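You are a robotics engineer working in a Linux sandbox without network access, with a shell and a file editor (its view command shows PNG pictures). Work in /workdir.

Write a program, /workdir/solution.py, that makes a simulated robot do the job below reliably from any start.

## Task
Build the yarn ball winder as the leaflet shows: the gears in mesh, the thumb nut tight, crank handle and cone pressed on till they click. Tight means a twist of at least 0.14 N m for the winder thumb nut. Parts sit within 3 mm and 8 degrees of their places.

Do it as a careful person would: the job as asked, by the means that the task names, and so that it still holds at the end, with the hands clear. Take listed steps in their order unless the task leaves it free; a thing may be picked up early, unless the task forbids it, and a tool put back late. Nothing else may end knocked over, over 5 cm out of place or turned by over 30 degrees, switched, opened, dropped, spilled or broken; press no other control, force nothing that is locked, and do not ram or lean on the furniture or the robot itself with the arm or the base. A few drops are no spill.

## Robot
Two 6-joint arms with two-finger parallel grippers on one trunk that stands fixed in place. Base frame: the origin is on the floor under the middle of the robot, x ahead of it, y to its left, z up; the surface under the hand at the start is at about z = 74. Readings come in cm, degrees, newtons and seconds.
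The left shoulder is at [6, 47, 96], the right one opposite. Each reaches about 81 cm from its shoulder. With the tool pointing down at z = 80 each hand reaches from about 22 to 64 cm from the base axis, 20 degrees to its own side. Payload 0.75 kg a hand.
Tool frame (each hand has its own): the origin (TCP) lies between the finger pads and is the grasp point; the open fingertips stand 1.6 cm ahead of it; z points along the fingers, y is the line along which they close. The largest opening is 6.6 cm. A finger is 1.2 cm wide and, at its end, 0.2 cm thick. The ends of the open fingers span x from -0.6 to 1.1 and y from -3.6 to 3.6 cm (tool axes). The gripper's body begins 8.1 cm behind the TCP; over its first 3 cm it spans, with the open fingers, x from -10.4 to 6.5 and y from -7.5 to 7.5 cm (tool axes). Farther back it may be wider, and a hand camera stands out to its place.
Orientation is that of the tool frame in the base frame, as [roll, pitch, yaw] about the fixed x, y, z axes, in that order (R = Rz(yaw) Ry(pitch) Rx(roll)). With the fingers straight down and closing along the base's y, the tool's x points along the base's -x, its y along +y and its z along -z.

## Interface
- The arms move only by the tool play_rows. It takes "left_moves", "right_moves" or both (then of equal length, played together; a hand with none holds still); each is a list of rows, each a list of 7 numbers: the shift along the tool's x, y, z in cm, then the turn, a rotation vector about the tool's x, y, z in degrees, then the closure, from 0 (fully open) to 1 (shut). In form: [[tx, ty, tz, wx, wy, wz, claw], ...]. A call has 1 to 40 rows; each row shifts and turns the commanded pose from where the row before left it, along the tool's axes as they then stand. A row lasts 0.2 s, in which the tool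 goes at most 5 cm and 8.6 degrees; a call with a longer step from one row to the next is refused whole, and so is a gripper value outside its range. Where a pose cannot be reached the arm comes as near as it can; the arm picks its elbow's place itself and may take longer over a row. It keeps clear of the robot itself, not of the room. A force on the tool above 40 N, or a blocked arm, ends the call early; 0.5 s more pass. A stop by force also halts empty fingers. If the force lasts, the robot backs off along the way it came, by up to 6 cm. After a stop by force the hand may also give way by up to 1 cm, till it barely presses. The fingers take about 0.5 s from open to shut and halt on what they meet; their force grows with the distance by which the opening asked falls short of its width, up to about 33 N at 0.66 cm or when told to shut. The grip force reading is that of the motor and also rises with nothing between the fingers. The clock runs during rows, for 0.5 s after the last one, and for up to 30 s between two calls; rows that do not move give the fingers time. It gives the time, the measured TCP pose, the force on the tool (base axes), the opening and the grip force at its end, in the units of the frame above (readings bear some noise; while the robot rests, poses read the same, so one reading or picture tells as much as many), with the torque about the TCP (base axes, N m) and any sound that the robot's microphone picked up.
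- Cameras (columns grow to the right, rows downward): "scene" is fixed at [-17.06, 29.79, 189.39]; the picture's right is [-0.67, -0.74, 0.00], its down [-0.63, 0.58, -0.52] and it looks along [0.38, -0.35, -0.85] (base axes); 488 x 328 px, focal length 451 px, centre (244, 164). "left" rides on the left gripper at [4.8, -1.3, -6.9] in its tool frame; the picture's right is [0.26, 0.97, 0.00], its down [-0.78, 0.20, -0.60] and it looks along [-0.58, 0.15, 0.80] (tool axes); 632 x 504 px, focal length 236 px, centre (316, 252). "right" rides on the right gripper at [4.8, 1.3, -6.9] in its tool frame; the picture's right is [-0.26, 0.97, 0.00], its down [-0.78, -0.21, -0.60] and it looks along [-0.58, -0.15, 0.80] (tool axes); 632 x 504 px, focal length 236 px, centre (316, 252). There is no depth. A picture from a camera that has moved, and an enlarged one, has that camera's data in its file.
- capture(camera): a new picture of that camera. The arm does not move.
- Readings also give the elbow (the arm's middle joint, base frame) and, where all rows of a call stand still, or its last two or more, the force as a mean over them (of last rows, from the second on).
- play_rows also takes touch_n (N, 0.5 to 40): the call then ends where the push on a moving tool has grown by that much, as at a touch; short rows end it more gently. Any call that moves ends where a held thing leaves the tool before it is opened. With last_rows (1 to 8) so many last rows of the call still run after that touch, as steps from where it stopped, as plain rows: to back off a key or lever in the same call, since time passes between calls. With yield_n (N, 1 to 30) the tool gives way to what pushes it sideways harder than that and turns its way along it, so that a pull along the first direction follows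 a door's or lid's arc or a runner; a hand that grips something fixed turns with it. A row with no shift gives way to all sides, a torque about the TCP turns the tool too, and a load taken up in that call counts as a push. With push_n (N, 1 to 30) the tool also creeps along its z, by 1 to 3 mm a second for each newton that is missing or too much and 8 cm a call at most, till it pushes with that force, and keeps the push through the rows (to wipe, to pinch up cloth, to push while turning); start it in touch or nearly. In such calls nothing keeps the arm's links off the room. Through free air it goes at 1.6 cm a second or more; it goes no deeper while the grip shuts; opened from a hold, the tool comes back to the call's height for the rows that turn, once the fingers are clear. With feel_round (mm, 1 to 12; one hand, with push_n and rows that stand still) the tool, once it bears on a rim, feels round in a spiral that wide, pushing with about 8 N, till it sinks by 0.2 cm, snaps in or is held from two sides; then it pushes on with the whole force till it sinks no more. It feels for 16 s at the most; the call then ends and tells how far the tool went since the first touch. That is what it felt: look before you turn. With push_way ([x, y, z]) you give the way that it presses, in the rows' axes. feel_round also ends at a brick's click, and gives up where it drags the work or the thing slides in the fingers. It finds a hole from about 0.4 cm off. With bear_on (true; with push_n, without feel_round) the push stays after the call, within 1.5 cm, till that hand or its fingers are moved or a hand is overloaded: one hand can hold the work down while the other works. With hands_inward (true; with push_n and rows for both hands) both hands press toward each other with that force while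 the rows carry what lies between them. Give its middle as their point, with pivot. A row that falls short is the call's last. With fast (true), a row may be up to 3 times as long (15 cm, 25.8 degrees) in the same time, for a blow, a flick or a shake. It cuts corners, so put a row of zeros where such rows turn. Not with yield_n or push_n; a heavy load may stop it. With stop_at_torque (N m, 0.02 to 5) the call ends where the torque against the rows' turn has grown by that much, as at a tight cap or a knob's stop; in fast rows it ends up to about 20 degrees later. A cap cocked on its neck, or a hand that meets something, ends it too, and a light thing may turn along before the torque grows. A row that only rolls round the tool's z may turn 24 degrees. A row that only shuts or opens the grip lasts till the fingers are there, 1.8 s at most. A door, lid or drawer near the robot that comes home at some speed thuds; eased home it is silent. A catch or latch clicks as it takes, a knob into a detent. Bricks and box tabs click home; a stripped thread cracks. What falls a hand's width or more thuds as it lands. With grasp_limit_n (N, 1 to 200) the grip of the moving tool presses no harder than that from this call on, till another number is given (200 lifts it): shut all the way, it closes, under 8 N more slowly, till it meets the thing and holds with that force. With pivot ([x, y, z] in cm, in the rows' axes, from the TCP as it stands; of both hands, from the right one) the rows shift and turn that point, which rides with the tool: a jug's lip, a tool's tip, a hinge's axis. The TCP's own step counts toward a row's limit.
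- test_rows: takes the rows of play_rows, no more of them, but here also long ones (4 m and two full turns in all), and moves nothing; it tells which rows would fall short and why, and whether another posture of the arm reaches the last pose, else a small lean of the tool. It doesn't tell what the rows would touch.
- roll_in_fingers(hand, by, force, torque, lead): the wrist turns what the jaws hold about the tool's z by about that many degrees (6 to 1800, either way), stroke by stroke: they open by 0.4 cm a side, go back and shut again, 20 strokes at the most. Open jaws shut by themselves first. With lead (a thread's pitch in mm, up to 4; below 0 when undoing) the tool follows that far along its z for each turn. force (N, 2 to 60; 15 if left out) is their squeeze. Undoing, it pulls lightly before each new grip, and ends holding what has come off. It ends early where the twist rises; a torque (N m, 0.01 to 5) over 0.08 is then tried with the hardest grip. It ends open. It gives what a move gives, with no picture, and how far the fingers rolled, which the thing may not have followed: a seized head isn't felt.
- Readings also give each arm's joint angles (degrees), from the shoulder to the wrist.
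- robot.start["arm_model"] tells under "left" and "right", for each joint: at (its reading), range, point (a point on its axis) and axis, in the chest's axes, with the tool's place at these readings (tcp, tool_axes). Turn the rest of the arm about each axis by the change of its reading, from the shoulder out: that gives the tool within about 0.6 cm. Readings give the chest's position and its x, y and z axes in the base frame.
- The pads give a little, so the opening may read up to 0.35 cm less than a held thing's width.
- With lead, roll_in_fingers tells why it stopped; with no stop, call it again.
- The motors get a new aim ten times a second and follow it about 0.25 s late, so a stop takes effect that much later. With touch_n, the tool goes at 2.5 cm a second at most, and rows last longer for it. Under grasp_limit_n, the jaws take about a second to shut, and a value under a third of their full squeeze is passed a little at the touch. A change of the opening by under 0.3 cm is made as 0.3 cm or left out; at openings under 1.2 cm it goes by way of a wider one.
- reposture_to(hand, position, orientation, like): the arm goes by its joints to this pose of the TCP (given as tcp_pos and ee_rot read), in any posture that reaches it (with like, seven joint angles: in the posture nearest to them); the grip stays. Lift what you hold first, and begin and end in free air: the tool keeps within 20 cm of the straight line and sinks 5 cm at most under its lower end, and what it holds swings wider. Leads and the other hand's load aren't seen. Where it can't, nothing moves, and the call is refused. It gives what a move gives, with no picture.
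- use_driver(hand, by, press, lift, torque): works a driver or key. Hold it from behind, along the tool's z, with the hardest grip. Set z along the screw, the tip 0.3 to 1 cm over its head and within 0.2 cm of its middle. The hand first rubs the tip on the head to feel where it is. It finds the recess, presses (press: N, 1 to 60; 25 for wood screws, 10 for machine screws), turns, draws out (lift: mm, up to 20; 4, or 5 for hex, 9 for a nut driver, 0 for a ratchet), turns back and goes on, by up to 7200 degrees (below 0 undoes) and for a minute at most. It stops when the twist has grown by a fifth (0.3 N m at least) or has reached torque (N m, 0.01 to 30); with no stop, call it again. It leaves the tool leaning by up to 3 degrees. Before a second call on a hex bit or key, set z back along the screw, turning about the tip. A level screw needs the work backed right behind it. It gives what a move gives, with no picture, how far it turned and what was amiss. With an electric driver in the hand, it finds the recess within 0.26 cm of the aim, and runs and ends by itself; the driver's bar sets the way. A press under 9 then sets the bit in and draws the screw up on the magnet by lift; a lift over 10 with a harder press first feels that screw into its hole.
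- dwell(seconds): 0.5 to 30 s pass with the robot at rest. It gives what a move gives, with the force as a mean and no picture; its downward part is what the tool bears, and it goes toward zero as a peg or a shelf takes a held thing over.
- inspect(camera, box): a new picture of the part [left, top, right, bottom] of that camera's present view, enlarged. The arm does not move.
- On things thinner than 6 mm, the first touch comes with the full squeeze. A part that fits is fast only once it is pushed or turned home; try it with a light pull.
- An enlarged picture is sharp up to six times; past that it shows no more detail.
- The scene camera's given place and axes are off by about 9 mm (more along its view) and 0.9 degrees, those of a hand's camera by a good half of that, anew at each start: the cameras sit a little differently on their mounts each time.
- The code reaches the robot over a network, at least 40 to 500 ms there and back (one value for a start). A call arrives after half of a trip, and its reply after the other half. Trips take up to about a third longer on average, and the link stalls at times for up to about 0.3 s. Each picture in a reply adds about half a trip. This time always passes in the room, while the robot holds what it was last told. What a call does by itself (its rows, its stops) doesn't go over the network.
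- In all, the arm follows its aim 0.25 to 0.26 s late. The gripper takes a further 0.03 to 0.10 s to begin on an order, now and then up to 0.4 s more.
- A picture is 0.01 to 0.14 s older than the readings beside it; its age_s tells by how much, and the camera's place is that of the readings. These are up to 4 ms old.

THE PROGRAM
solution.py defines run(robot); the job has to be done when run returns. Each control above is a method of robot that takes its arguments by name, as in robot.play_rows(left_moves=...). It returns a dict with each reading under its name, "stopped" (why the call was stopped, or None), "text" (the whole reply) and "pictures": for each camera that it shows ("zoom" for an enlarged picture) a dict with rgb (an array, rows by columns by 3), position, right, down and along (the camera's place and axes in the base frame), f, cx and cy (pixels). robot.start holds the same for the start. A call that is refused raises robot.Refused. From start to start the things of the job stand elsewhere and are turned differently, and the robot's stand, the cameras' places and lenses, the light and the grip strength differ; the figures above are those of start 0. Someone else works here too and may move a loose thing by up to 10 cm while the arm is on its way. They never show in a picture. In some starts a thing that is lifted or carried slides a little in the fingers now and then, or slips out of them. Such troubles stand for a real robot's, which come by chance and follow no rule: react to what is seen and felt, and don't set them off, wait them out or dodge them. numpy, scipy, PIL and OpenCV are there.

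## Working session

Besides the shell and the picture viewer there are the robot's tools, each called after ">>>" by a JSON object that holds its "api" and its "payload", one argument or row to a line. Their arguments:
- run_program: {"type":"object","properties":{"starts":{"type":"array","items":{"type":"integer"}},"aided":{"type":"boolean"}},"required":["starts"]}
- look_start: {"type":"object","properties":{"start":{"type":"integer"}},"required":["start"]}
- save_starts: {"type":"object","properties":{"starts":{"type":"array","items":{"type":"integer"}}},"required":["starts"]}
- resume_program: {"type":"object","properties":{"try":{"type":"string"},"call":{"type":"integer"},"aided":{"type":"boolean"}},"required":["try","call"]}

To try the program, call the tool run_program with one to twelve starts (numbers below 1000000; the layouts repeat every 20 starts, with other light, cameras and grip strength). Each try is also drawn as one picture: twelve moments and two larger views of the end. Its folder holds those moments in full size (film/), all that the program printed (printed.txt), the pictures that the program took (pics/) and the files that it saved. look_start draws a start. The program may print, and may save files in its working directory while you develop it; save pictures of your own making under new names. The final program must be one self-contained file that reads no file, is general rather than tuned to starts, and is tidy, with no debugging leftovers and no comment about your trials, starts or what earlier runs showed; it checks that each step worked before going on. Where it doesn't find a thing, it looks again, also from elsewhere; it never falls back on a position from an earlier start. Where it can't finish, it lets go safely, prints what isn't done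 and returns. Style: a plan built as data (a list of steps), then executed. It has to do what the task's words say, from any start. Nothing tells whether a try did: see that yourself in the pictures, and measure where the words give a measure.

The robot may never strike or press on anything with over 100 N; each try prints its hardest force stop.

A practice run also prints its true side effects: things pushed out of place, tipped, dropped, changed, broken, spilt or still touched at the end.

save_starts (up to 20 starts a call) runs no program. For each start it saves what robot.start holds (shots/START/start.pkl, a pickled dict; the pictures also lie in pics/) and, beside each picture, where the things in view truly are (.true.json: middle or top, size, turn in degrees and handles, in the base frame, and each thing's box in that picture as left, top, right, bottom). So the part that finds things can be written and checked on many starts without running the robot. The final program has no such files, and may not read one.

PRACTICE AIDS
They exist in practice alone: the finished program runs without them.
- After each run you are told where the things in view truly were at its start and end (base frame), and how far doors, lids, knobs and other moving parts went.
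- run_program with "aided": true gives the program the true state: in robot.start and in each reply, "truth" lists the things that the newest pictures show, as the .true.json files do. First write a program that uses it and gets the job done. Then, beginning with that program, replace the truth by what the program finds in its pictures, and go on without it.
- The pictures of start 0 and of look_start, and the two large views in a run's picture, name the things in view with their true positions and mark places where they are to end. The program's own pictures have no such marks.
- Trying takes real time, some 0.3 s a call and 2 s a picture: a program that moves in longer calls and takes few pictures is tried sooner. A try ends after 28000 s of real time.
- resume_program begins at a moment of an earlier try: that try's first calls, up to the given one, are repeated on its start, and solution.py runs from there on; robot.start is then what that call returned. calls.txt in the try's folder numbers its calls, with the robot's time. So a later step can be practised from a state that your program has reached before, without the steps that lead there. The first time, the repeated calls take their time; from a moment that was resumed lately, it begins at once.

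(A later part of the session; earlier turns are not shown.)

```bash
cd /workdir; cat m/a_geometry.py m/b_shapes.py m/c_arm.py
```

```text
"""Builds the yarn ball winder.

Both hand cameras survey the table. Every thing is found by its colour and then measured by
laying a model of its edges over the picture. The fixed base of the winder doubles as the
target on which the arms and their cameras are calibrated. PLAN, at the end, lists the steps.

Lengths are in cm, angles in radians, poses are 4 x 4 matrices in the robot's base frame.
"""
from collections import namedtuple
from functools import cache
from itertools import product

import cv2
import numpy as np
from scipy.spatial import ConvexHull
from scipy.spatial.transform import Rotation

DEG = np.pi / 180
TABLE = 74.0
UP = np.array([0.0, 0.0, 1.0])


class Setback(Exception):
    """An attempt did not work out; the step may be tried again."""


# ---------------------------------------------------------------- geometry

def rot_x(a):
    c, s = np.cos(a), np.sin(a)
    return np.array([[1, 0, 0], [0, c, -s], [0, s, c]])


def rot_y(a):
    c, s = np.cos(a), np.sin(a)
    return np.array([[c, 0, s], [0, 1, 0], [-s, 0, c]])


def rot_z(a):
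    c, s = np.cos(a), np.sin(a)
    return np.array([[c, -s, 0], [s, c, 0], [0, 0, 1]])


def turn_matrix(vector):
    return cv2.Rodrigues(np.array(vector, float))[0]


def turn_vector(matrix):
    return Rotation.from_matrix(matrix).as_rotvec()


def frame(turn=np.eye(3), place=(0, 0, 0)):
    pose = np.eye(4)
    pose[:3, :3], pose[:3, 3] = turn, place
    return pose


def invert(pose):
    return frame(pose[:3, :3].T, -pose[:3, :3].T @ pose[:3, 3])


def apply(pose, points):
    return np.asarray(points, float) @ pose[:3, :3].T + pose[:3, 3]


def shifted(pose, by):
    return frame(place=by) @ pose


def backed(tool, by):
    """The tool pose drawn back along its fingers."""
    return tool @ frame(place=(0, 0, -by))


def twist(step, centre):
    """The motion that turns by step[3:] about centre and then shifts by step[:3]."""
    turn = turn_matrix(step[3:])
    return frame(turn, centre - turn @ centre + step[:3])


def difference(goal, start, centre):
    """The twist about centre that takes start to goal."""
    motion = goal @ invert(start)
    return np.r_[apply(motion, centre) - centre, turn_vector(motion[:3, :3])]


def unit(vectors):
    return vectors / np.maximum(np.linalg.norm(vectors, axis=-1, keepdims=True), 1e-12)


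def tilt_of(pose):
    return np.arccos(np.clip(pose[2, 2], -1, 1))


def heading_of(pose):
    return np.arctan2(pose[1, 0], pose[0, 0])


def around(count):
    return np.arange(count) * 2 * np.pi / count


def circle(radius, z, count, at=(0, 0)):
    a = around(count)
    return np.c_[at[0] + radius * np.cos(a), at[1] + radius * np.sin(a), np.full(count, z)]


def spread(shift, turn, axes=np.eye(3)):
    """Weight matrix of a pose that is known to these deviations (cm, degrees) along the axes."""
    deviations = np.r_[np.broadcast_to(shift, 3), np.broadcast_to(turn, 3) * DEG]
    both = np.kron(np.eye(2), axes)
    return both @ np.diag(deviations ** -2.0) @ both.T


def hand_pose(place, heading, tilt):
    """Fingers down, leaning by tilt towards heading (both in degrees), camera on the near side."""
    return frame(rot_z(heading * DEG) @ rot_y(np.pi - tilt * DEG), place)


# ---------------------------------------------------------------- models of the things

class Shape:
    """Convex solids, together with the edges that a camera can see on them."""

    def __init__(self):
        self.faces = []
        self.corners = np.zeros((0, 3))
        self.points = np.zeros((0, 3))
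        self.tangents = np.zeros((0, 3))
        self.bulges = np.zeros(0)
        self.flanks = np.zeros((0, 6))

    @property
    def middle(self):
        return (self.corners.min(0) + self.corners.max(0)) / 2

    @property
    def radius(self):
        return np.linalg.norm(self.corners - self.middle, axis=1).max()

    def solid(self, corners):
        self.faces.append(np.unique(ConvexHull(corners).equations.round(5), axis=0))
        self.corners = np.r_[self.corners, corners]
        return self

    def box(self, xs, ys, zs):
        return self.solid([[x, y, z] for x in xs for y in ys for z in zs])

    def lathe(self, profile, at=(0, 0), outline=5):
        """A turned body from (radius, z) pairs, with that many outline points for each stretch."""
        for (r0, z0), (r1, z1) in zip(profile, profile[1:]):
            if z1 > z0:
                self.solid(np.r_[circle(r0, z0, 16, at), circle(r1, z1, 16, at)])
                for t in (np.arange(outline) + 0.5) / max(outline, 1):
                    row = [*at, r0 + (r1 - r0) * t, z0 + (z1 - z0) * t, (r1 - r0) / (z1 - z0)]
                    self.flanks = np.r_[self.flanks, [row + [-1], row + [1]]]
        return self

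    def edge(self, points, tangents, bulge=0.0):
        """With a bulge, the points are the core of a wire, whose outline is seen that far to one side."""
        self.points = np.r_[self.points, points]
        self.tangents = np.r_[self.tangents, unit(tangents)]
        self.bulges = np.r_[self.bulges, np.broadcast_to(bulge, len(points))]
        return self

    def loop(self, points, bulge=0.0):
        return self.edge(points, np.roll(points, -1, 0) - np.roll(points, 1, 0), bulge)

    def ring(self, radius, z, count=32, at=(0, 0)):
        return self.loop(circle(radius, z, count, at))

    def line(self, a, b, count):
        a, b = np.array(a, float), np.array(b, float)
        return self.edge(a + np.outer((np.arange(count) + 0.5) / count, b - a), np.tile(b - a, (count, 1)))

    def rectangle(self, xs, ys, z, counts):
        for x in xs:
            self.line((x, ys[0], z), (x, ys[1], z), counts[1])
        for y in ys:
            self.line((xs[0], y, z), (xs[1], y, z), counts[0])
        return self

    def teeth(self, count, profile, z):
        """The outline of gear teeth, from (radius, half width) pairs."""
        for angle in around(count):
            for side in (-1, 1):
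                flank = np.array([[r, side * w, z] for r, w in profile]) @ rot_z(angle).T
                for a, b in zip(flank, flank[1:]):
                    self.line(a, b, 1)
            self.edge([rot_z(angle) @ [profile[-1][0], 0, z]], rot_z(angle)[:, 1:2].T)
        return self

    def add(self, other, pose):
        """Takes in another shape that stands upright at this pose."""
        for faces in other.faces:
            normals = faces[:, :3] @ pose[:3, :3].T
            self.faces.append(np.c_[normals, faces[:, 3] - normals @ pose[:3, 3]])
        self.corners = np.r_[self.corners, apply(pose, other.corners)]
        flanks = other.flanks.copy()
        flanks[:, [0, 1, 3]] = apply(pose, flanks[:, [0, 1, 3]])
        self.flanks = np.r_[self.flanks, flanks]
        return self.edge(apply(pose, other.points), other.tangents @ pose[:3, :3].T, other.bulges)

    def outline(self, eye):
        """Points and tangents of the edges, and of the turned bodies' outlines as seen from eye."""
        at, (radius, z, slope, side) = self.flanks[:, :2], self.flanks[:, 2:].T
        towards = eye[:2] - at
        cosine = (radius + slope * (eye[2] - z)) / np.linalg.norm(towards, axis=1)
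        angle = np.arctan2(towards[:, 1], towards[:, 0]) + side * np.arccos(np.clip(cosine, -1, 1))
        out = np.c_[np.cos(angle), np.sin(angle)]
        real = abs(cosine) < 1
        points = np.c_[at + out * radius[:, None], z]
        tangents = unit(np.c_[out * slope[:, None], np.ones(len(z))])
        edges = self.points + self.bulges[:, None] * unit(np.cross(self.tangents, eye - self.points))
        return np.r_[edges, points[real]], np.r_[self.tangents, tangents[real]]

    def hides(self, points, eye, margin=-0.01):
        """Which of the points the solids, grown by margin, hide from the eye."""
        hidden = np.zeros(len(points), bool)
        for faces in self.faces:
            a = points @ faces[:, :3].T + faces[:, 3] - margin
            b = faces[:, :3] @ eye + faces[:, 3] - margin
            crossing = a / np.where(a == b, 1e-9, a - b)
            enter = np.where((a > 0) & (b < 0), crossing, 0).max(1)
            leave = np.where((a < 0) & (b > 0), crossing, 1).min(1)
            hidden |= (enter < leave) & ~((a > 0) & (b > 0)).any(1)
        return hidden

    def distance(self, points):
        return np.min([(points @ faces[:, :3].T + faces[:, 3]).max(1) for faces in self.faces], axis=0)


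DECK = 2.0
PLAIN_AXLE, THREADED_AXLE, MORTISE = (-3.025, 0), (6.21, 0), (-11.22, 0)
CRANK_PIN = (4.43, 0)


def base_shape():
    xs, ys = (-13.5, 13.5), (-4.5, 4.5)
    shape = Shape().box(xs, ys, (0, DECK)).rectangle(xs, ys, DECK, (36, 14)).rectangle(xs, ys, 0, (16, 8))
    for x in (-12.25, 12.25):
        for y in (-3.32, 3.32):
            shape.ring(0.44, DECK + 0.02, 10, (x, y))
    shape.rectangle((MORTISE[0] - 0.44, MORTISE[0] + 0.44), (-0.74, 0.74), DECK, (3, 4))
    for at, top, plain in ((PLAIN_AXLE, 4.17, 4.0), (THREADED_AXLE, 5.1, 3.8)):
        shape.lathe([(0.39, DECK), (0.39, DECK + plain)], at, 8)
        shape.lathe([(0.39, DECK + plain), (0.39, DECK + top - 0.1)], at, 0)
        shape.ring(0.29, DECK + top, 10, at).ring(0.39, DECK, 10, at)
    return shape


def spacer_shape():
    shape = Shape().lathe([(1.1, 0), (1.1, 0.93)], outline=4).lathe([(1.1, 0.93), (1.03, 1)], outline=0)
    return shape.ring(1.1, 0.07).ring(1.1, 0.93).ring(1.03, 1).ring(0.506, 1, 24).ring(0.506, 0, 24)


def nut_shape():
    """The rim has 24 lobes; its edge points lie on the crests and in the troughs by turns."""
    shape = Shape().lathe([(0.8, 0), (0.8, 0.36), (1.36, 0.36), (1.36, 1.22)], outline=0)
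    radii = np.tile([1.43, 1.37], 24)
    return shape.ring(radii, 0.36, 48).ring(radii, 1.22, 48).ring(0.52, 1.3, 24).ring(0.76, 0, 24)


def small_gear_shape():
    shape = Shape().lathe([(3.15, 0), (3.15, 1)], outline=0)
    shape.teeth(14, [(2.28, 0.3), (2.6, 0.324), (2.85, 0.268), (3.15, 0.104)], 1)
    shape.lathe([(1.6, 1), (1.6, 2.15), (0.95, 2.15), (0.95, 3.45)], outline=4)
    shape.lathe([(1.02, 3.6), (0.85, 4)], outline=0)
    return shape.ring(1.6, 1).ring(1.6, 2.15).ring(0.95, 2.15, 20).ring(0.85, 4, 24)


def large_gear_shape():
    shape = Shape().lathe([(6.75, 0), (6.75, 1)], outline=0)
    shape.teeth(32, [(5.88, 0.31), (6.2, 0.32), (6.45, 0.27), (6.75, 0.1)], 1)
    shape.lathe([(1.5, 1), (1.5, 2.75)], outline=6).ring(1.5, 1).ring(1.5, 2.75, 40).ring(0.41, 2.75, 20)
    shape.lathe([(0.7, 1), (0.7, 1.2)], CRANK_PIN, 0).lathe([(0.29, 1.2), (0.29, 3.4)], CRANK_PIN, 8)
    return shape.ring(0.7, 1.2, 20, CRANK_PIN).ring(0.22, 3.4, 8, CRANK_PIN)


def crank_shape():
    shape = Shape().lathe([(0.79, 0), (0.79, 2.37)], outline=10)
    shape.lathe([(0.79, 2.37), (0.96, 3.5), (0.95, 4.3), (0.42, 4.9)], outline=4)
    return shape.ring(0.79, 0, 24).ring(0.79, 2.37, 16).ring(0.42, 4.9, 12).ring(0.39, 0, 12)


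def cone_shape():
    shape = Shape().lathe([(3.5, 0), (3.5, 0.31)], outline=0).lathe([(2, 0.31), (2, 1.76)], outline=3)
    shape.lathe([(2, 1.76), (1.57, 8.32)], outline=18).lathe([(1.57, 8.32), (1.7, 8.58), (1.7, 8.9)], outline=1)
    return shape.ring(3.5, 0, 48).ring(3.5, 0.31, 48).ring(2, 0.31, 24).ring(1.62, 9, 28).ring(1.15, 0, 20)


def guide_shape():
    """The origin lies in the shoulder above the tenon; a wire eye stands on the top."""
    xs, ys, top, tenon = (-0.79, 0.79), (-0.99, 0.99), 8.0, ((-0.36, 0.36), (-0.7, 0.7))
    shape = Shape().box(xs, ys, (0, top)).rectangle(xs, ys, top, (4, 4)).rectangle(xs, ys, 0, (8, 10))
    shape.box(*tenon, (-1.6, 0)).rectangle(*tenon, -1.6, (4, 8)).box((-0.005, 0.005), (-0.9, 0.9), (top, 9.9))
    for x in xs:
        for y in ys:
            shape.line((x, y, 0), (x, y, top), 16)
    eye = circle(0.78, 0, 14)[:, [2, 0, 1]] + 9 * UP
    return shape.loop(eye, 0.13).loop(eye, -0.13)


def holder_shape():
    xs, ys = (-6, 6), (-2.4, 2.4)
    shape = Shape().box(xs, ys, (0, 1.8)).rectangle(xs, ys, 1.8, (22, 10)).rectangle(xs, ys, 0, (10, 5))
    return shape.lathe([(0.27, 1.8), (0.27, 3.2)], (3, 0), 3)


def leaflet_shape():
    """A tent card; its face looks along -y."""
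    foot, ridge = [[x, y, 0] for x in (-21, 21) for y in (-9.65, 9.65)], [[-21, 0, 26.5], [21, 0, 26.5]]
    shape = Shape().solid(foot + ridge).line(foot[0], foot[2], 30)
    return shape.line(foot[0], (-21, -6.4, 9), 12).line(foot[2], (21, -6.4, 9), 12)


def finger_edges(opening):
    """The outline of the fingertips as the hand's own camera sees it."""
    shape = Shape().box((-1, 1), (-1, 1), (-1, 1))
    shape.faces = []
    for side in (-1, 1):
        near, far, outer = [np.array([x, side * (opening / 2 + y), 1.6])
                            for x, y in ((0.87, -0.01), (-0.1, -0.01), (0.87, 0.21))]
        shape.line(near, far, 8).line(far, far + 3 * np.array([-0.353, side * 0.098, -1]), 16)
        shape.line(outer, outer + 3 * np.array([0.205, side * 0.434, -1]), 16)
    return shape


def finger_solids(opening):
    """What the fingers hide from the hand's own camera."""
    shape = Shape()
    sections = ((1.6, -0.1, 0.87, 0.0, 0.21), (-4.0, -2.3, 2.4, 0.4, 2.9), (-9.0, -2.5, 2.6, 0.4, 3.6))
    for side in (-1, 1):
        shape.solid([[x, side * (opening / 2 + y), z] for z, x0, x1, y0, y1 in sections
                     for x in (x0, x1) for y in (y0, y1)])
    return shape


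@cache
def hand_points(opening):
    """Points on the fingers and the gripper's body, each with the room that it needs: x, y, z, room."""
    points = []
    for back in (0, 0.4, 0.8, 1.3, 1.9, 2.6, 3.4, 4.3, 5.3, 6.5, 8):
        for x in np.linspace(max(-0.6 - 0.27 * back, -2.6), 0.9 + 0.21 * back, 3 if back < 3 else 5):
            for y in np.linspace(0.1 * min(back, 4), 0.3 + 0.43 * back, 2 if back < 3 else 4):
                points += [[x, side * (opening / 2 + y), 1.6 - back, 0.08 + 0.05 * back] for side in (-1, 1)]
    for box in (((-3.5, 3.5), (-7.5, 7.5), (-11, -8.1)), ((-10.4, -3.5), (-3, 3), (-14, -8.1)),
                ((3.5, 6.5), (-2.5, 2.5), (-11, -6.5)), ((-3.5, 3.5), (-3.5, 3.5), (-22, -12))):
        xs, ys, zs = [np.linspace(low, high, int((high - low) / 1.4) + 2) for low, high in box]
        points += [[x, y, z, 0.4] for x in xs for y in ys for z in zs
                   if x in box[0] or y in box[1] or z in box[2]]
    return np.array(points)


# ---------------------------------------------------------------- the arms

UPPER_ARM, FOREARM, HAND, ELBOW_BEND = 30.585, 30.0, 19.98, 11.227 * DEG
JOINT_LOW = np.array([-150, -95, 24, -168, 10, -168]) * DEG
JOINT_HIGH = np.array([150, 69, 165, 168, 120, 168]) * DEG
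FULL_OPENING = 6.6


def chain(shoulder, q):
    """The place and axis of each of the six joints, and the tool's pose."""
    waist = rot_z(q[0])
    elbow = shoulder + UPPER_ARM * (waist @ rot_y(q[1] + ELBOW_BEND))[:, 2]
    forearm = waist @ rot_y(q[1] + q[2])
    wrist = elbow + FOREARM * forearm[:, 2]
    rolled = forearm @ rot_z(q[3])
    tool = rolled @ rot_y(q[4]) @ rot_z(q[5])
    places = np.array([shoulder, shoulder, elbow, wrist, wrist, wrist])
    axes = np.array([UP, waist[:, 1], waist[:, 1], forearm[:, 2], rolled[:, 1], tool[:, 2]])
    return places, axes, frame(tool, wrist + HAND * tool[:, 2])


def joints_for(shoulder, poses):
    """Joint angles for a pose or a stack of poses; the arm comes out straight where it is too short."""
    turn = poses[..., :3, :3]
    wrist = poses[..., :3, 3] - HAND * turn[..., 2] - shoulder
    reach = np.clip(np.linalg.norm(wrist, axis=-1), 1, UPPER_ARM + FOREARM - 1e-9)
    waist = np.arctan2(wrist[..., 1], wrist[..., 0])
    lift = (np.arctan2(np.hypot(wrist[..., 0], wrist[..., 1]), wrist[..., 2]) - ELBOW_BEND
            - np.arccos((UPPER_ARM ** 2 + reach ** 2 - FOREARM ** 2) / (2 * UPPER_ARM * reach)))
    elbow = np.arccos((reach ** 2 - UPPER_ARM ** 2 - FOREARM ** 2) / (2 * UPPER_ARM * FOREARM)) + ELBOW_BEND
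    forearm = Rotation.from_euler("ZY", np.stack([waist, lift + elbow], -1)).as_matrix()
    rest = np.swapaxes(forearm, -1, -2) @ turn
    return np.stack([waist, lift, elbow, np.arctan2(rest[..., 1, 2], rest[..., 0, 2]),
                     np.arccos(np.clip(rest[..., 2, 2], -1, 1)),
                     np.arctan2(rest[..., 2, 1], -rest[..., 2, 0])], -1)


def joint_room(q):
    """How far the nearest joint is from the end of its usable range."""
    return np.minimum(q - JOINT_LOW, JOINT_HIGH - q).min(-1)


def gravity_load(shoulder, q):
    """The torque of the arm's own weight on each joint, in N m."""
    places, axes, tool = chain(shoulder, q)
    elbow, wrist = places[2], places[3]
    load = np.zeros(6)
    for mass, centre, joints in ((0.8, 0.35 * shoulder + 0.65 * elbow, 2), (0.73, 0.37 * elbow + 0.63 * wrist, 3),
                                 (0.73, apply(tool, (-0.9, 0, -10.3)), 6)):
        lever = (centre - places[:joints]) / 100
        load[:joints] += 9.81 * mass * (axes[:joints, 1] * lever[:, 0] - axes[:joints, 0] * lever[:, 1])
    return load


class Arm:
    """One arm: what its readings mean, and how its soft joints are brought to a pose.

    errors holds the joints' offsets (6), their give under the arm's weight (6), and the twist
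    of the camera on its mount (6).
    lag is reading minus order for each joint when it last moved up (row 0) or down (row 1).
    """

    def __init__(self, robot, side):
        self.robot, self.side = robot, side
        self.shoulder = np.array(robot.start["chest position"]) + [6, 47 if side == "left" else -47, 0]
        self.errors = np.zeros(18)
        self.lag = np.array([[-0.15, 0.25, 0.05, -0.08, -0.2, -0.2], [0.18, 1.6, 0.5, 0.12, 0.35, 0.2]]) * DEG
        self.falling = np.zeros(6, bool)
        self.claw, self.held, self.heard = 0.0, None, ""
        self.read(robot.start)
        self.order = self.joints
        picture = robot.start["pictures"][side]
        self.given_mount = invert(chain(self.shoulder, self.joints)[2]) @ camera_of(picture)
        self.focal, self.picture_size = picture["f"], np.array(np.shape(picture["rgb"])[1::-1])

    def read(self, reply):
        turn = Rotation.from_euler("xyz", reply[self.side + "_ee_rot"], degrees=True).as_matrix()
        self.joints = joints_for(self.shoulder, frame(turn, reply[self.side + "_tcp_pos"]))
        self.opening = reply[self.side + "_gripper_width"]
        self.heard += str(reply.get("heard") or "")
        self.reply = reply

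    def misreading(self, q, errors):
        return errors[:6] + errors[6:12] * gravity_load(self.shoulder, q)

    def tool_at(self, q, errors):
        return chain(self.shoulder, q + self.misreading(q, errors))[2]

    def mount(self, errors):
        return twist(errors[12:], self.given_mount[:3, 3]) @ self.given_mount

    @property
    def pose(self):
        """Where the tool truly is."""
        return self.tool_at(self.joints, self.errors)

    def joints_at(self, pose):
        """The joint readings at which the tool truly has this pose."""
        q = joints_for(self.shoulder, pose)
        return q - self.misreading(q - self.misreading(q, self.errors), self.errors)

    def rows_to(self, orders):
        """Rows that lead through the ordered joint angles, each within the limits of one row."""
        rows, last = [], self.order
        for order in orders:
            for count in range(1, 60):
                poses = [chain(self.shoulder, last + (order - last) * k / count)[2] for k in range(count + 1)]
                steps = [invert(a) @ b for a, b in zip(poses, poses[1:])]
                steps = np.array([np.r_[step[:3, 3], turn_vector(step[:3, :3]) / DEG] for step in steps])
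                if (np.linalg.norm(steps.reshape(-1, 2, 3), axis=2) < (4.8, 8.4)).all():
                    break
            rows += [[*map(float, step), self.claw] for step in steps]
            last = order
        return rows

    def play(self, orders, rest=1):
        rows, short = self.rows_to(orders) + [[0.0] * 6 + [self.claw]] * rest, False
        for first in range(0, len(rows), 40):
            self.read(self.robot.play_rows(**{self.side + "_moves": rows[first:first + 40]}))
            short |= "out of reach" in self.reply["text"]
            if self.reply["stopped"]:
                why = self.reply["stopped"]
                self.anchor()
                raise Setback(f"the {self.side} arm {why}")
        if short:
            self.anchor()
        elif len(orders):
            self.order = orders[-1]

    def anchor(self):
        """Makes the commanded pose known again by ordering the pose that the arm already has."""
        self.order = self.joints
        try:
            self.read(self.robot.reposture_to(hand=self.side, position=list(self.reply[self.side + "_tcp_pos"]),
                                              orientation=list(self.reply[self.side + "_ee_rot"])))
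        except self.robot.Refused:
            pass

    def follow(self, path, rest=1):
        """Leads the joint readings along the path, ordering each joint ahead by its friction."""
        orders, last = [], self.joints
        for q in path:
            moves = abs(q - last) > 0.05 * DEG
            self.falling = np.where(moves, q < last, self.falling)
            last = np.where(moves, q, last)
            orders.append(q - np.where(self.falling, self.lag[1], self.lag[0]))
        self.play(orders, rest)

    def learn_lag(self):
        """Call this after a gentle move through free air."""
        surprise = self.joints - self.order - np.where(self.falling, self.lag[1], self.lag[0])
        self.lag += np.clip(surprise, -DEG, DEG) * np.where([~self.falling, self.falling], 0.8, 0.4)
        self.lag[1] = np.maximum(self.lag[1], self.lag[0] + 0.1 * DEG)

    def glide(self, goal, step=1.0, must=False):
        """Moves the tool along a straight line, step cm a row. If it must, it goes as near as it can."""
        start = self.pose
        way = difference(goal, start, start[:3, 3])
        count = int(max(np.linalg.norm(way[:3]) / step, np.linalg.norm(way[3:]) / (4 * DEG))) + 1
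        shares = np.r_[np.arange(1, count) / count, 1 - 0.3 / count, 1]
        path = np.array([self.joints_at(twist(way * share, start[:3, 3]) @ start) for share in shares])
        if joint_room(path).min() < -6 * DEG and not must:
            raise Setback(f"the {self.side} arm cannot reach that far")
        self.follow(np.clip(path, JOINT_LOW - 7 * DEG, JOINT_HIGH + 7 * DEG))

    def settle(self, goal, point=(0, 0, 0), within=0.05, tries=5, step=1.0):
        """Glides to the goal through free air and corrects until the given point of the tool is there."""
        for _ in range(tries):
            self.glide(goal, step)
            self.learn_lag()
            miss = apply(self.pose, point) - apply(goal, point)
            if np.hypot(*miss[:2]) < within and abs(miss[2]) < 2 * within:
                break

    def roll(self, angle, step, **stop):
        """Turns the wrist alone, by step a row; returns whether a stop ended the turn."""
        count = int(np.ceil(abs(angle) / step))
        rows = [[0.0] * 5 + [float(angle / count / DEG), self.claw]] * count + [[0.0] * 6 + [self.claw]]
        self.read(self.robot.play_rows(**{self.side + "_moves": rows}, **stop))
        self.order = self.joints if self.reply["stopped"] else self.order + np.r_[np.zeros(5), angle]
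        return bool(self.reply["stopped"])

    def push(self, force):
        """Presses straight down with that force."""
        self.read(self.robot.play_rows(**{self.side + "_moves": [[0.0] * 6 + [self.claw]] * 8},
                                       push_n=force, push_way=[float(share) for share in -self.pose[2, :3]]))

    def grip(self, opening):
        self.claw = float(np.clip(1 - opening / FULL_OPENING, 0, 1))
        self.play([], rest=2)
```

```bash
cd /workdir; cat m/d_vision.py m/e_things.py
```

```text
# ---------------------------------------------------------------- measuring in pictures

GAMMA = 2.2
Fit = namedtuple("Fit", "pose weight score count")


def camera_of(picture):
    axes = np.array([picture["right"], picture["down"], picture["along"]], float).T
    return frame(Rotation.from_matrix(axes).as_matrix(), picture["position"])


def sample(image, pixels):
    pixels = pixels.astype(np.float32) - 0.5
    return cv2.remap(image, pixels[..., 0], pixels[..., 1], cv2.INTER_LINEAR, borderMode=cv2.BORDER_REPLICATE)


class View:
    """A picture from a hand camera. Its pose follows the arm's calibration as that improves."""

    def __init__(self, arm, picture):
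        self.arm, self.joints = arm, arm.joints
        self.rgb = np.asarray(picture["rgb"])
        self.focal, self.centre = picture["f"], np.array([picture["cx"], picture["cy"]])
        self.fingers = finger_solids(arm.opening)
        self.light = cv2.GaussianBlur((self.rgb.astype(np.float32) + 4) ** GAMMA, (0, 0), 0.8)
        self.soft = cv2.GaussianBlur(np.sqrt(self.rgb.astype(np.float32) + 4), (0, 0), 0.8)
        self.grains = {}
        self.update()

    def update(self):
        self.tool = self.arm.tool_at(self.joints, self.arm.errors)
        self.camera = self.tool @ self.arm.mount(self.arm.errors)
        self.eye = self.camera[:3, 3]

    def pixels(self, points):
        local = apply(invert(self.camera), points)
        return local[..., :2] / np.maximum(local[..., 2:], 1e-3) * self.focal + self.centre

    def ray(self, pixel):
        return self.camera[:3, :3] @ np.r_[(pixel - self.centre) / self.focal, 1]

    def scale(self, point):
        """Pixels to the cm at that point."""
        return self.focal / max((point - self.eye) @ self.camera[:3, 2], 1)

    def shows(self, points, screens=(), past_fingers=True):
        """Which points lie in the picture and are hidden neither by the fingers nor by the screens."""
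        pixels = self.pixels(points)
        shown = ((pixels > 3) & (pixels < np.array(self.rgb.shape[1::-1]) - 3)).all(1)
        solids = [(thing.shape, thing.pose, 0.03) for thing in screens]
        for shape, pose, margin in solids + [(self.fingers, self.tool, 0.1)] * past_fingers:
            back = invert(pose)
            shown[shown] = ~shape.hides(apply(back, points[shown]), apply(back, self.eye), margin)
        return shown

    def edges(self, shape, pose, screens=()):
        """The shape's visible edge points: where they are, their pixels and their normals in the picture."""
        eye = apply(invert(pose), self.eye)
        points, tangents = shape.outline(eye)
        open_ = ~shape.hides(points, eye)
        points, tangents = apply(pose, points[open_]), tangents[open_] @ pose[:3, :3].T
        shown = self.shows(points, screens, past_fingers=bool(shape.faces))
        points, pixels = points[shown], self.pixels(points[shown])
        along = self.pixels(points + 1e-3 * tangents[shown]) - pixels
        return points, pixels, unit(along[:, ::-1] * [-1, 1])

    def nearest_edges(self, pixels, normals, sigma):
        """For each pixel, the offset along its normal to the likeliest edge, and that edge's strength."""
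        steps = np.arange(-int(2.5 * sigma) - 3, int(2.5 * sigma) + 4)
        lines = pixels[:, None] + steps[None, :, None] * normals[:, None]
        profile = sum(sample(self.light, lines + k * normals[:, None, ::-1] * [1, -1]) for k in (-1.5, 0, 1.5)) / 3
        slope = np.linalg.norm(profile[:, 2:] - profile[:, :-2], axis=2)
        contrast = np.linalg.norm(profile[:, 3:-1] ** (0.5 / GAMMA) - profile[:, 1:-3] ** (0.5 / GAMMA), axis=2)
        a, b, c = slope[:, :-2], slope[:, 1:-1], slope[:, 2:]
        offset = steps[2:-2] + np.clip(0.5 * (a - c) / np.minimum(a - 2 * b + c, -1e-6), -0.5, 0.5)
        strength = contrast ** 2 / (contrast ** 2 + 0.64) * ((b >= a) & (b > c))
        best = np.arange(len(pixels)), (strength * np.exp(-0.5 * (offset / sigma) ** 2)).argmax(1)
        return offset[best], strength[best]

    def grain(self, shrink=1, faint=0.3):
        """The direction of the edge at each pixel as a doubled angle, fading out where edges are faint."""
        if (shrink, faint) not in self.grains:
            image = cv2.resize(self.soft, None, fx=1 / shrink, fy=1 / shrink, interpolation=cv2.INTER_AREA)
            gx, gy = cv2.Sobel(image, -1, 1, 0) / 8, cv2.Sobel(image, -1, 0, 1) / 8
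            xx, yy, xy = [product.sum(2) for product in (gx * gx, gy * gy, gx * gy)]
            grain = np.dstack([xx - yy, 2 * xy]) / (xx + yy + faint ** 2)[..., None]
            self.grains[shrink, faint] = cv2.GaussianBlur(grain, (0, 0), 0.6)
        return self.grains[shrink, faint]


def doubled(normals):
    return np.c_[normals[:, 0] ** 2 - normals[:, 1] ** 2, 2 * normals[:, 0] * normals[:, 1]].astype(np.float32)


def search(view, shape, poses, reach, screens=(), level=True, faint=0.3):
    """Slides each pose across the picture by up to reach; returns the best places, best first.

    With level, the poses keep their height; without, their distance from the camera.
    """
    found = []
    scale = view.scale(apply(poses[len(poses) // 2], shape.middle))
    shrink = int(np.clip(max(scale * min(shape.radius, 3) / 22, scale * reach / 45), 1, 6))
    span = int(min(reach * scale / shrink, 70)) + 1
    grain = np.pad(view.grain(shrink, faint), ((span, span), (span, span), (0, 0)))
    for pose in poses:
        points, pixels, normals = view.edges(shape, pose, screens)
        if len(pixels) < 12:
            continue
        keep = np.random.default_rng(0).permutation(len(pixels))[:140]
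        total = sum(grain[y:y + 2 * span + 1, x:x + 2 * span + 1] @ direction for (x, y), direction in
                    zip(np.minimum(pixels[keep] // shrink, np.array(grain.shape[1::-1]) - 2 * span - 1).astype(int),
                        doubled(normals[keep])))
        row, column = np.unravel_index(total.argmax(), total.shape)
        middle = points.mean(0)
        ray = view.ray(view.pixels(middle) + (np.array([column, row]) - span) * shrink)
        axis = UP if level and unit(ray)[2] < -0.3 else view.camera[:3, 2]
        place = view.eye + ray * ((middle - view.eye) @ axis) / (ray @ axis)
        found.append((total.max() / (len(keep) + 10), shifted(pose, place - middle)))
    return [pose for _, pose in sorted(found, key=lambda item: -item[0])]


def fit(views, shape, start, weight, screens=(), prior=None, slack=0.2):
    """Moves the shape until its edges lie on those in the views.

    weight tells how firmly the pose is tied to prior, slack how far off (cm) start may be.
    The result has the weight that the pictures alone give, and how well the edges agree (up to 1).
    """
    pose, prior = start, start if prior is None else prior
    evidence = np.zeros((6, 6))
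    for share in (1, 0.7, 0.5, 0.3, 0.2, 0, 0):
        centre = apply(pose, shape.middle)
        terms = []
        for view in views:
            points, pixels, normals = view.edges(shape, pose, screens)
            if len(points) < 6:
                continue
            sigma = np.clip(share * slack * view.scale(centre), 1.1, 14)
            offset, strength = view.nearest_edges(pixels, normals, sigma)
            local = apply(invert(view.camera), points)
            across = np.c_[normals, -(normals * local[:, :2]).sum(1) / local[:, 2]] * view.focal / local[:, 2:]
            across = across @ view.camera[:3, :3].T
            terms.append(np.c_[across, np.cross(points - centre, across), offset] / (0.5 * sigma))
            terms[-1] = np.c_[terms[-1], strength * min(1, 80 / len(points))]
        if not terms:
            return Fit(pose, evidence, 0.0, 0)
        terms = np.concatenate(terms)
        slopes, offset, strength = terms[:, :6], terms[:, 6], terms[:, 7]
        step, pull = np.zeros(6), weight @ difference(prior, pose, centre)
        for _ in range(4):
            trust = strength / (1 + 0.7 * (offset - slopes @ step) ** 2) ** 2
            evidence = slopes.T * trust @ slopes
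            step = np.linalg.solve(evidence + weight, slopes.T * trust @ offset + pull)
        pose = twist(step, centre) @ pose
    agreement = np.concatenate([agreement_in(view, shape, pose, screens) for view in views])
    return Fit(pose, evidence, agreement.sum() / (len(agreement) + 5), len(agreement))


def agreement_in(view, shape, pose, screens, faint=0.3):
    _, pixels, normals = view.edges(shape, pose, screens)
    return (sample(view.grain(1, faint), pixels[None])[0] * doubled(normals)).sum(1) if len(pixels) else np.zeros(0)


# ---------------------------------------------------------------- the things of the job

# colour: ranges of log(red / green), log(green / blue) and log(green), each relative to the table.
# size: radius of the patch of colour that gives it away. rests: how it may lie on a flat top, the likeliest first.
# spins: the turns about its own axis that are worth trying. twins: how many such turns look much alike.
# grips: where the fingers may take it.
Kind = namedtuple("Kind", "name shape colour size rests spins twins grips", defaults=([0], 1, ()))

# height: where on the axis. width: the thing's width there. floor: the fingertips stay above this
# height of the upright thing. sides: from how many sides it can be taken. leans: of the fingers to its axis.
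# skews: of the fingers to a lying rod. spare: the further opening that this needs.
# depth: how far the fingertips reach past the axis at most. cost: how much the grip is to be avoided.
Grip = namedtuple("Grip", "height width floor sides leans skews spare depth cost", defaults=((0,), 0, 1.6, 0))

BROWN = ((0.28, 1.0), (0.03, 0.8), (-3, 0.0))
TAN = ((0.1, 0.55), (0.25, 1.1), (-1, 1))
BRASS = ((-0.12, 0.6), (0.22, 3), (-1.2, 2))
RED = ((0.75, 3), (-0.4, 0.55), (-3, 0.3))
BLACK = ((-0.25, 0.25), (-0.3, 0.3), (-4, -0.25))
CREAM = ((-0.2, 0.14), (-0.17, 0.35), (0.15, 2))
GREEN = ((-0.4, -0.07), (-0.08, 0.28), (-1.6, 0.1))

UPRIGHT = [frame()]
STEEP = (0, 8, 16, 24, 32, 40, 46, 52)
ANY_LEAN = STEEP + (58, 66, 74, 82, 90, 98, 106, 114, 122, 130, 138)
FROM_BELOW = tuple(180 - lean for lean in STEEP)


def lying(tilt, height, roll=0):
    return frame(rot_y(tilt * DEG) @ rot_z(roll * DEG), (0, 0, height))


GUIDE_IN_HOLDER = frame(place=(-3, 0, 1.8))
BASE = Kind("base", base_shape(), BROWN, 7, UPRIGHT, around(90)[:45], 2)
LEAFLET = Kind("leaflet", leaflet_shape(), CREAM, 12, UPRIGHT, np.arange(-115, -64, 3) * DEG)
FULL_HOLDER = Kind("holder", holder_shape().add(guide_shape(), GUIDE_IN_HOLDER), GREEN, 3.2, UPRIGHT, around(60))
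HOLDER = Kind("holder", holder_shape(), GREEN, 3.2, UPRIGHT, around(60))
SPACER = Kind("spacer", spacer_shape(), BRASS, 1.1, [frame(), lying(90, 1.1)], grips=[Grip(1.0, 2.2, 0, 24, ANY_LEAN)])
NUT = Kind("thumb nut", nut_shape(), BLACK, 1.4, [frame(), lying(90, 1.42), lying(180, 1.3)], around(96)[:4],
           grips=[Grip(1.2, 2.8, 0.1, 24, ANY_LEAN), Grip(0.36, 2.8, -9, 24, FROM_BELOW, cost=1)])
SMALL_GEAR = Kind("small gear", small_gear_shape(), RED, 2.8, UPRIGHT, around(70)[:5],
                  grips=[Grip(2.15, 3.2, 1.0, 28, STEEP)])
LARGE_GEAR = Kind("large gear", large_gear_shape(), TAN, 6.3, UPRIGHT, around(128)[:4], 32,
                  grips=[Grip(2.4, 3.0, 1.05, 32, STEEP)])
CRANK = Kind("crank handle", crank_shape(), BROWN, 1.4, [lying(87.3, 0.79), frame()],
             grips=[Grip(3.75, 1.92, 0, 48, ANY_LEAN), Grip(1.3, 1.58, 0, 24, ANY_LEAN, depth=0.6, cost=3),
                    Grip(2.45, 4.9, -9, 2, ANY_LEAN, skews=(90,), cost=4),
                    Grip(3.3, 1.8, 0, 2, ANY_LEAN, skews=(-48, -36, -24, 24, 36, 48), spare=2.2, cost=8)])
CONE = Kind("cone", cone_shape(), CREAM, 3.2, [lying(102, 3.42), frame()], grips=[Grip(6.2, 3.42, 0, 36, ANY_LEAN)])
GUIDE = Kind("yarn guide", guide_shape(), TAN, 1.8,
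             [lying(90, 0.8 + 0.2 * (n % 2), 90 * n) for n in range(4)] + [lying(0, 1.6)], around(12)[:6],
             grips=[Grip(3.4, 1.9, 0, 4, ANY_LEAN), Grip(4.8, 1.9, 0, 4, ANY_LEAN, cost=0.5),
                    Grip(6.3, 1.9, 0, 4, ANY_LEAN, cost=1), Grip(6.3, 1.9, 0, 4, ANY_LEAN, depth=0.5, cost=2)])
TOOTHED = (NUT, SMALL_GEAR, LARGE_GEAR)


class Thing:
    """A thing and where it is: on its own, or carried by an arm or by another thing.

    seat is set while a part is brought to its place on the winder, fitted once it is home there.
    halts counts how often it has been set down, misses how often it has failed to go in since then.
    tried holds the tool poses in which a hand has set out to take it without getting it.
    """

    def __init__(self, kind, pose):
        self.kind, self.shape, self.name = kind, kind.shape, kind.name
        self.seat, self.fitted, self.halts, self.misses, self.tried = None, False, 0, 0, []
        self.put(pose)

    def put(self, pose, carrier=None):
        self.carrier = carrier
        self.local = pose if carrier is None else invert(carrier.pose) @ pose

    @property
    def pose(self):
        return self.local if self.carrier is None else self.carrier.pose @ self.local

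    @property
    def middle(self):
        return apply(self.pose, self.shape.middle)


def resting(kind, rest, place, heading=0.0):
    """The pose in which the thing rests with its middle over place."""
    pose = frame(rot_z(heading)) @ rest
    return shifted(pose, place - apply(pose, kind.shape.middle) * [1, 1, 0])


def attitudes(kind, rest):
    """The poses in this rest that are worth trying."""
    return [frame(rot_z(heading)) @ rest for heading in (kind.spins if abs(rest[2, 2]) > 0.99 else around(48))]


def slants(kind):
    """Poses at a slant that are worth trying, as when the thing has fallen against another."""
    step, most = (6, 43) if kind is LARGE_GEAR else (12, 61) if kind is SMALL_GEAR else (15, 166)
    poses = [frame(rot_z(heading) @ rot_y(tilt * DEG) @ rot_z(spin - heading * (kind in TOOTHED)))
             for tilt in range(step, most, step) for heading in around(int(360 / step * np.sin(tilt * DEG)) + 1)
             for spin in (kind.spins if kind is not NUT else [0])]
    return [shifted(pose, -apply(pose, kind.shape.corners)[:, 2].min() * UP) for pose in poses]


def end_for_end(kind, pose):
    return pose @ twist(np.r_[0, 0, 0, 0, np.pi, 0], kind.shape.middle)


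def levelled(kind, pose):
    """The same pose of a smooth round thing, but rolled so that its y axis is level. A spacer has no wrong end."""
    if kind is SPACER and pose[2, 2] < -0.7:
        pose = end_for_end(kind, pose)
    if kind not in (SPACER, CRANK, CONE) or tilt_of(pose) < 45 * DEG:
        return pose
    return frame(rot_z(np.arctan2(pose[1, 2], pose[0, 2])) @ rot_y(tilt_of(pose)), pose[:3, 3])


def rest_near(kind, pose, height=None):
    """The pose of resting, at that height if one is given, that is very near this pose; or None."""
    middle = apply(pose, kind.shape.middle)
    for rest in kind.rests:
        spin = 0 if kind is GUIDE else np.arctan2(pose[2, 1], pose[2, 0]) - np.arctan2(rest[2, 1], rest[2, 0])
        up = pose[:3, :3] @ rot_z(spin) @ rest[2, :3]
        rise = 0 if height is None else height + apply(rest, kind.shape.middle)[2] - middle[2]
        if up[2] > np.cos(8 * DEG) and abs(rise) < 0.7:
            return twist(np.r_[rise * UP, np.cross(up, UP)], middle) @ pose
    return None


def settled(kind, pose):
    """The measured pose, put to rest on the table or on the base if it is very near that."""
    rests = [rest_near(kind, levelled(kind, pose), height) for height in (TABLE, TABLE + DECK)]
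    return next((rest for rest in rests if rest is not None), levelled(kind, pose))
```

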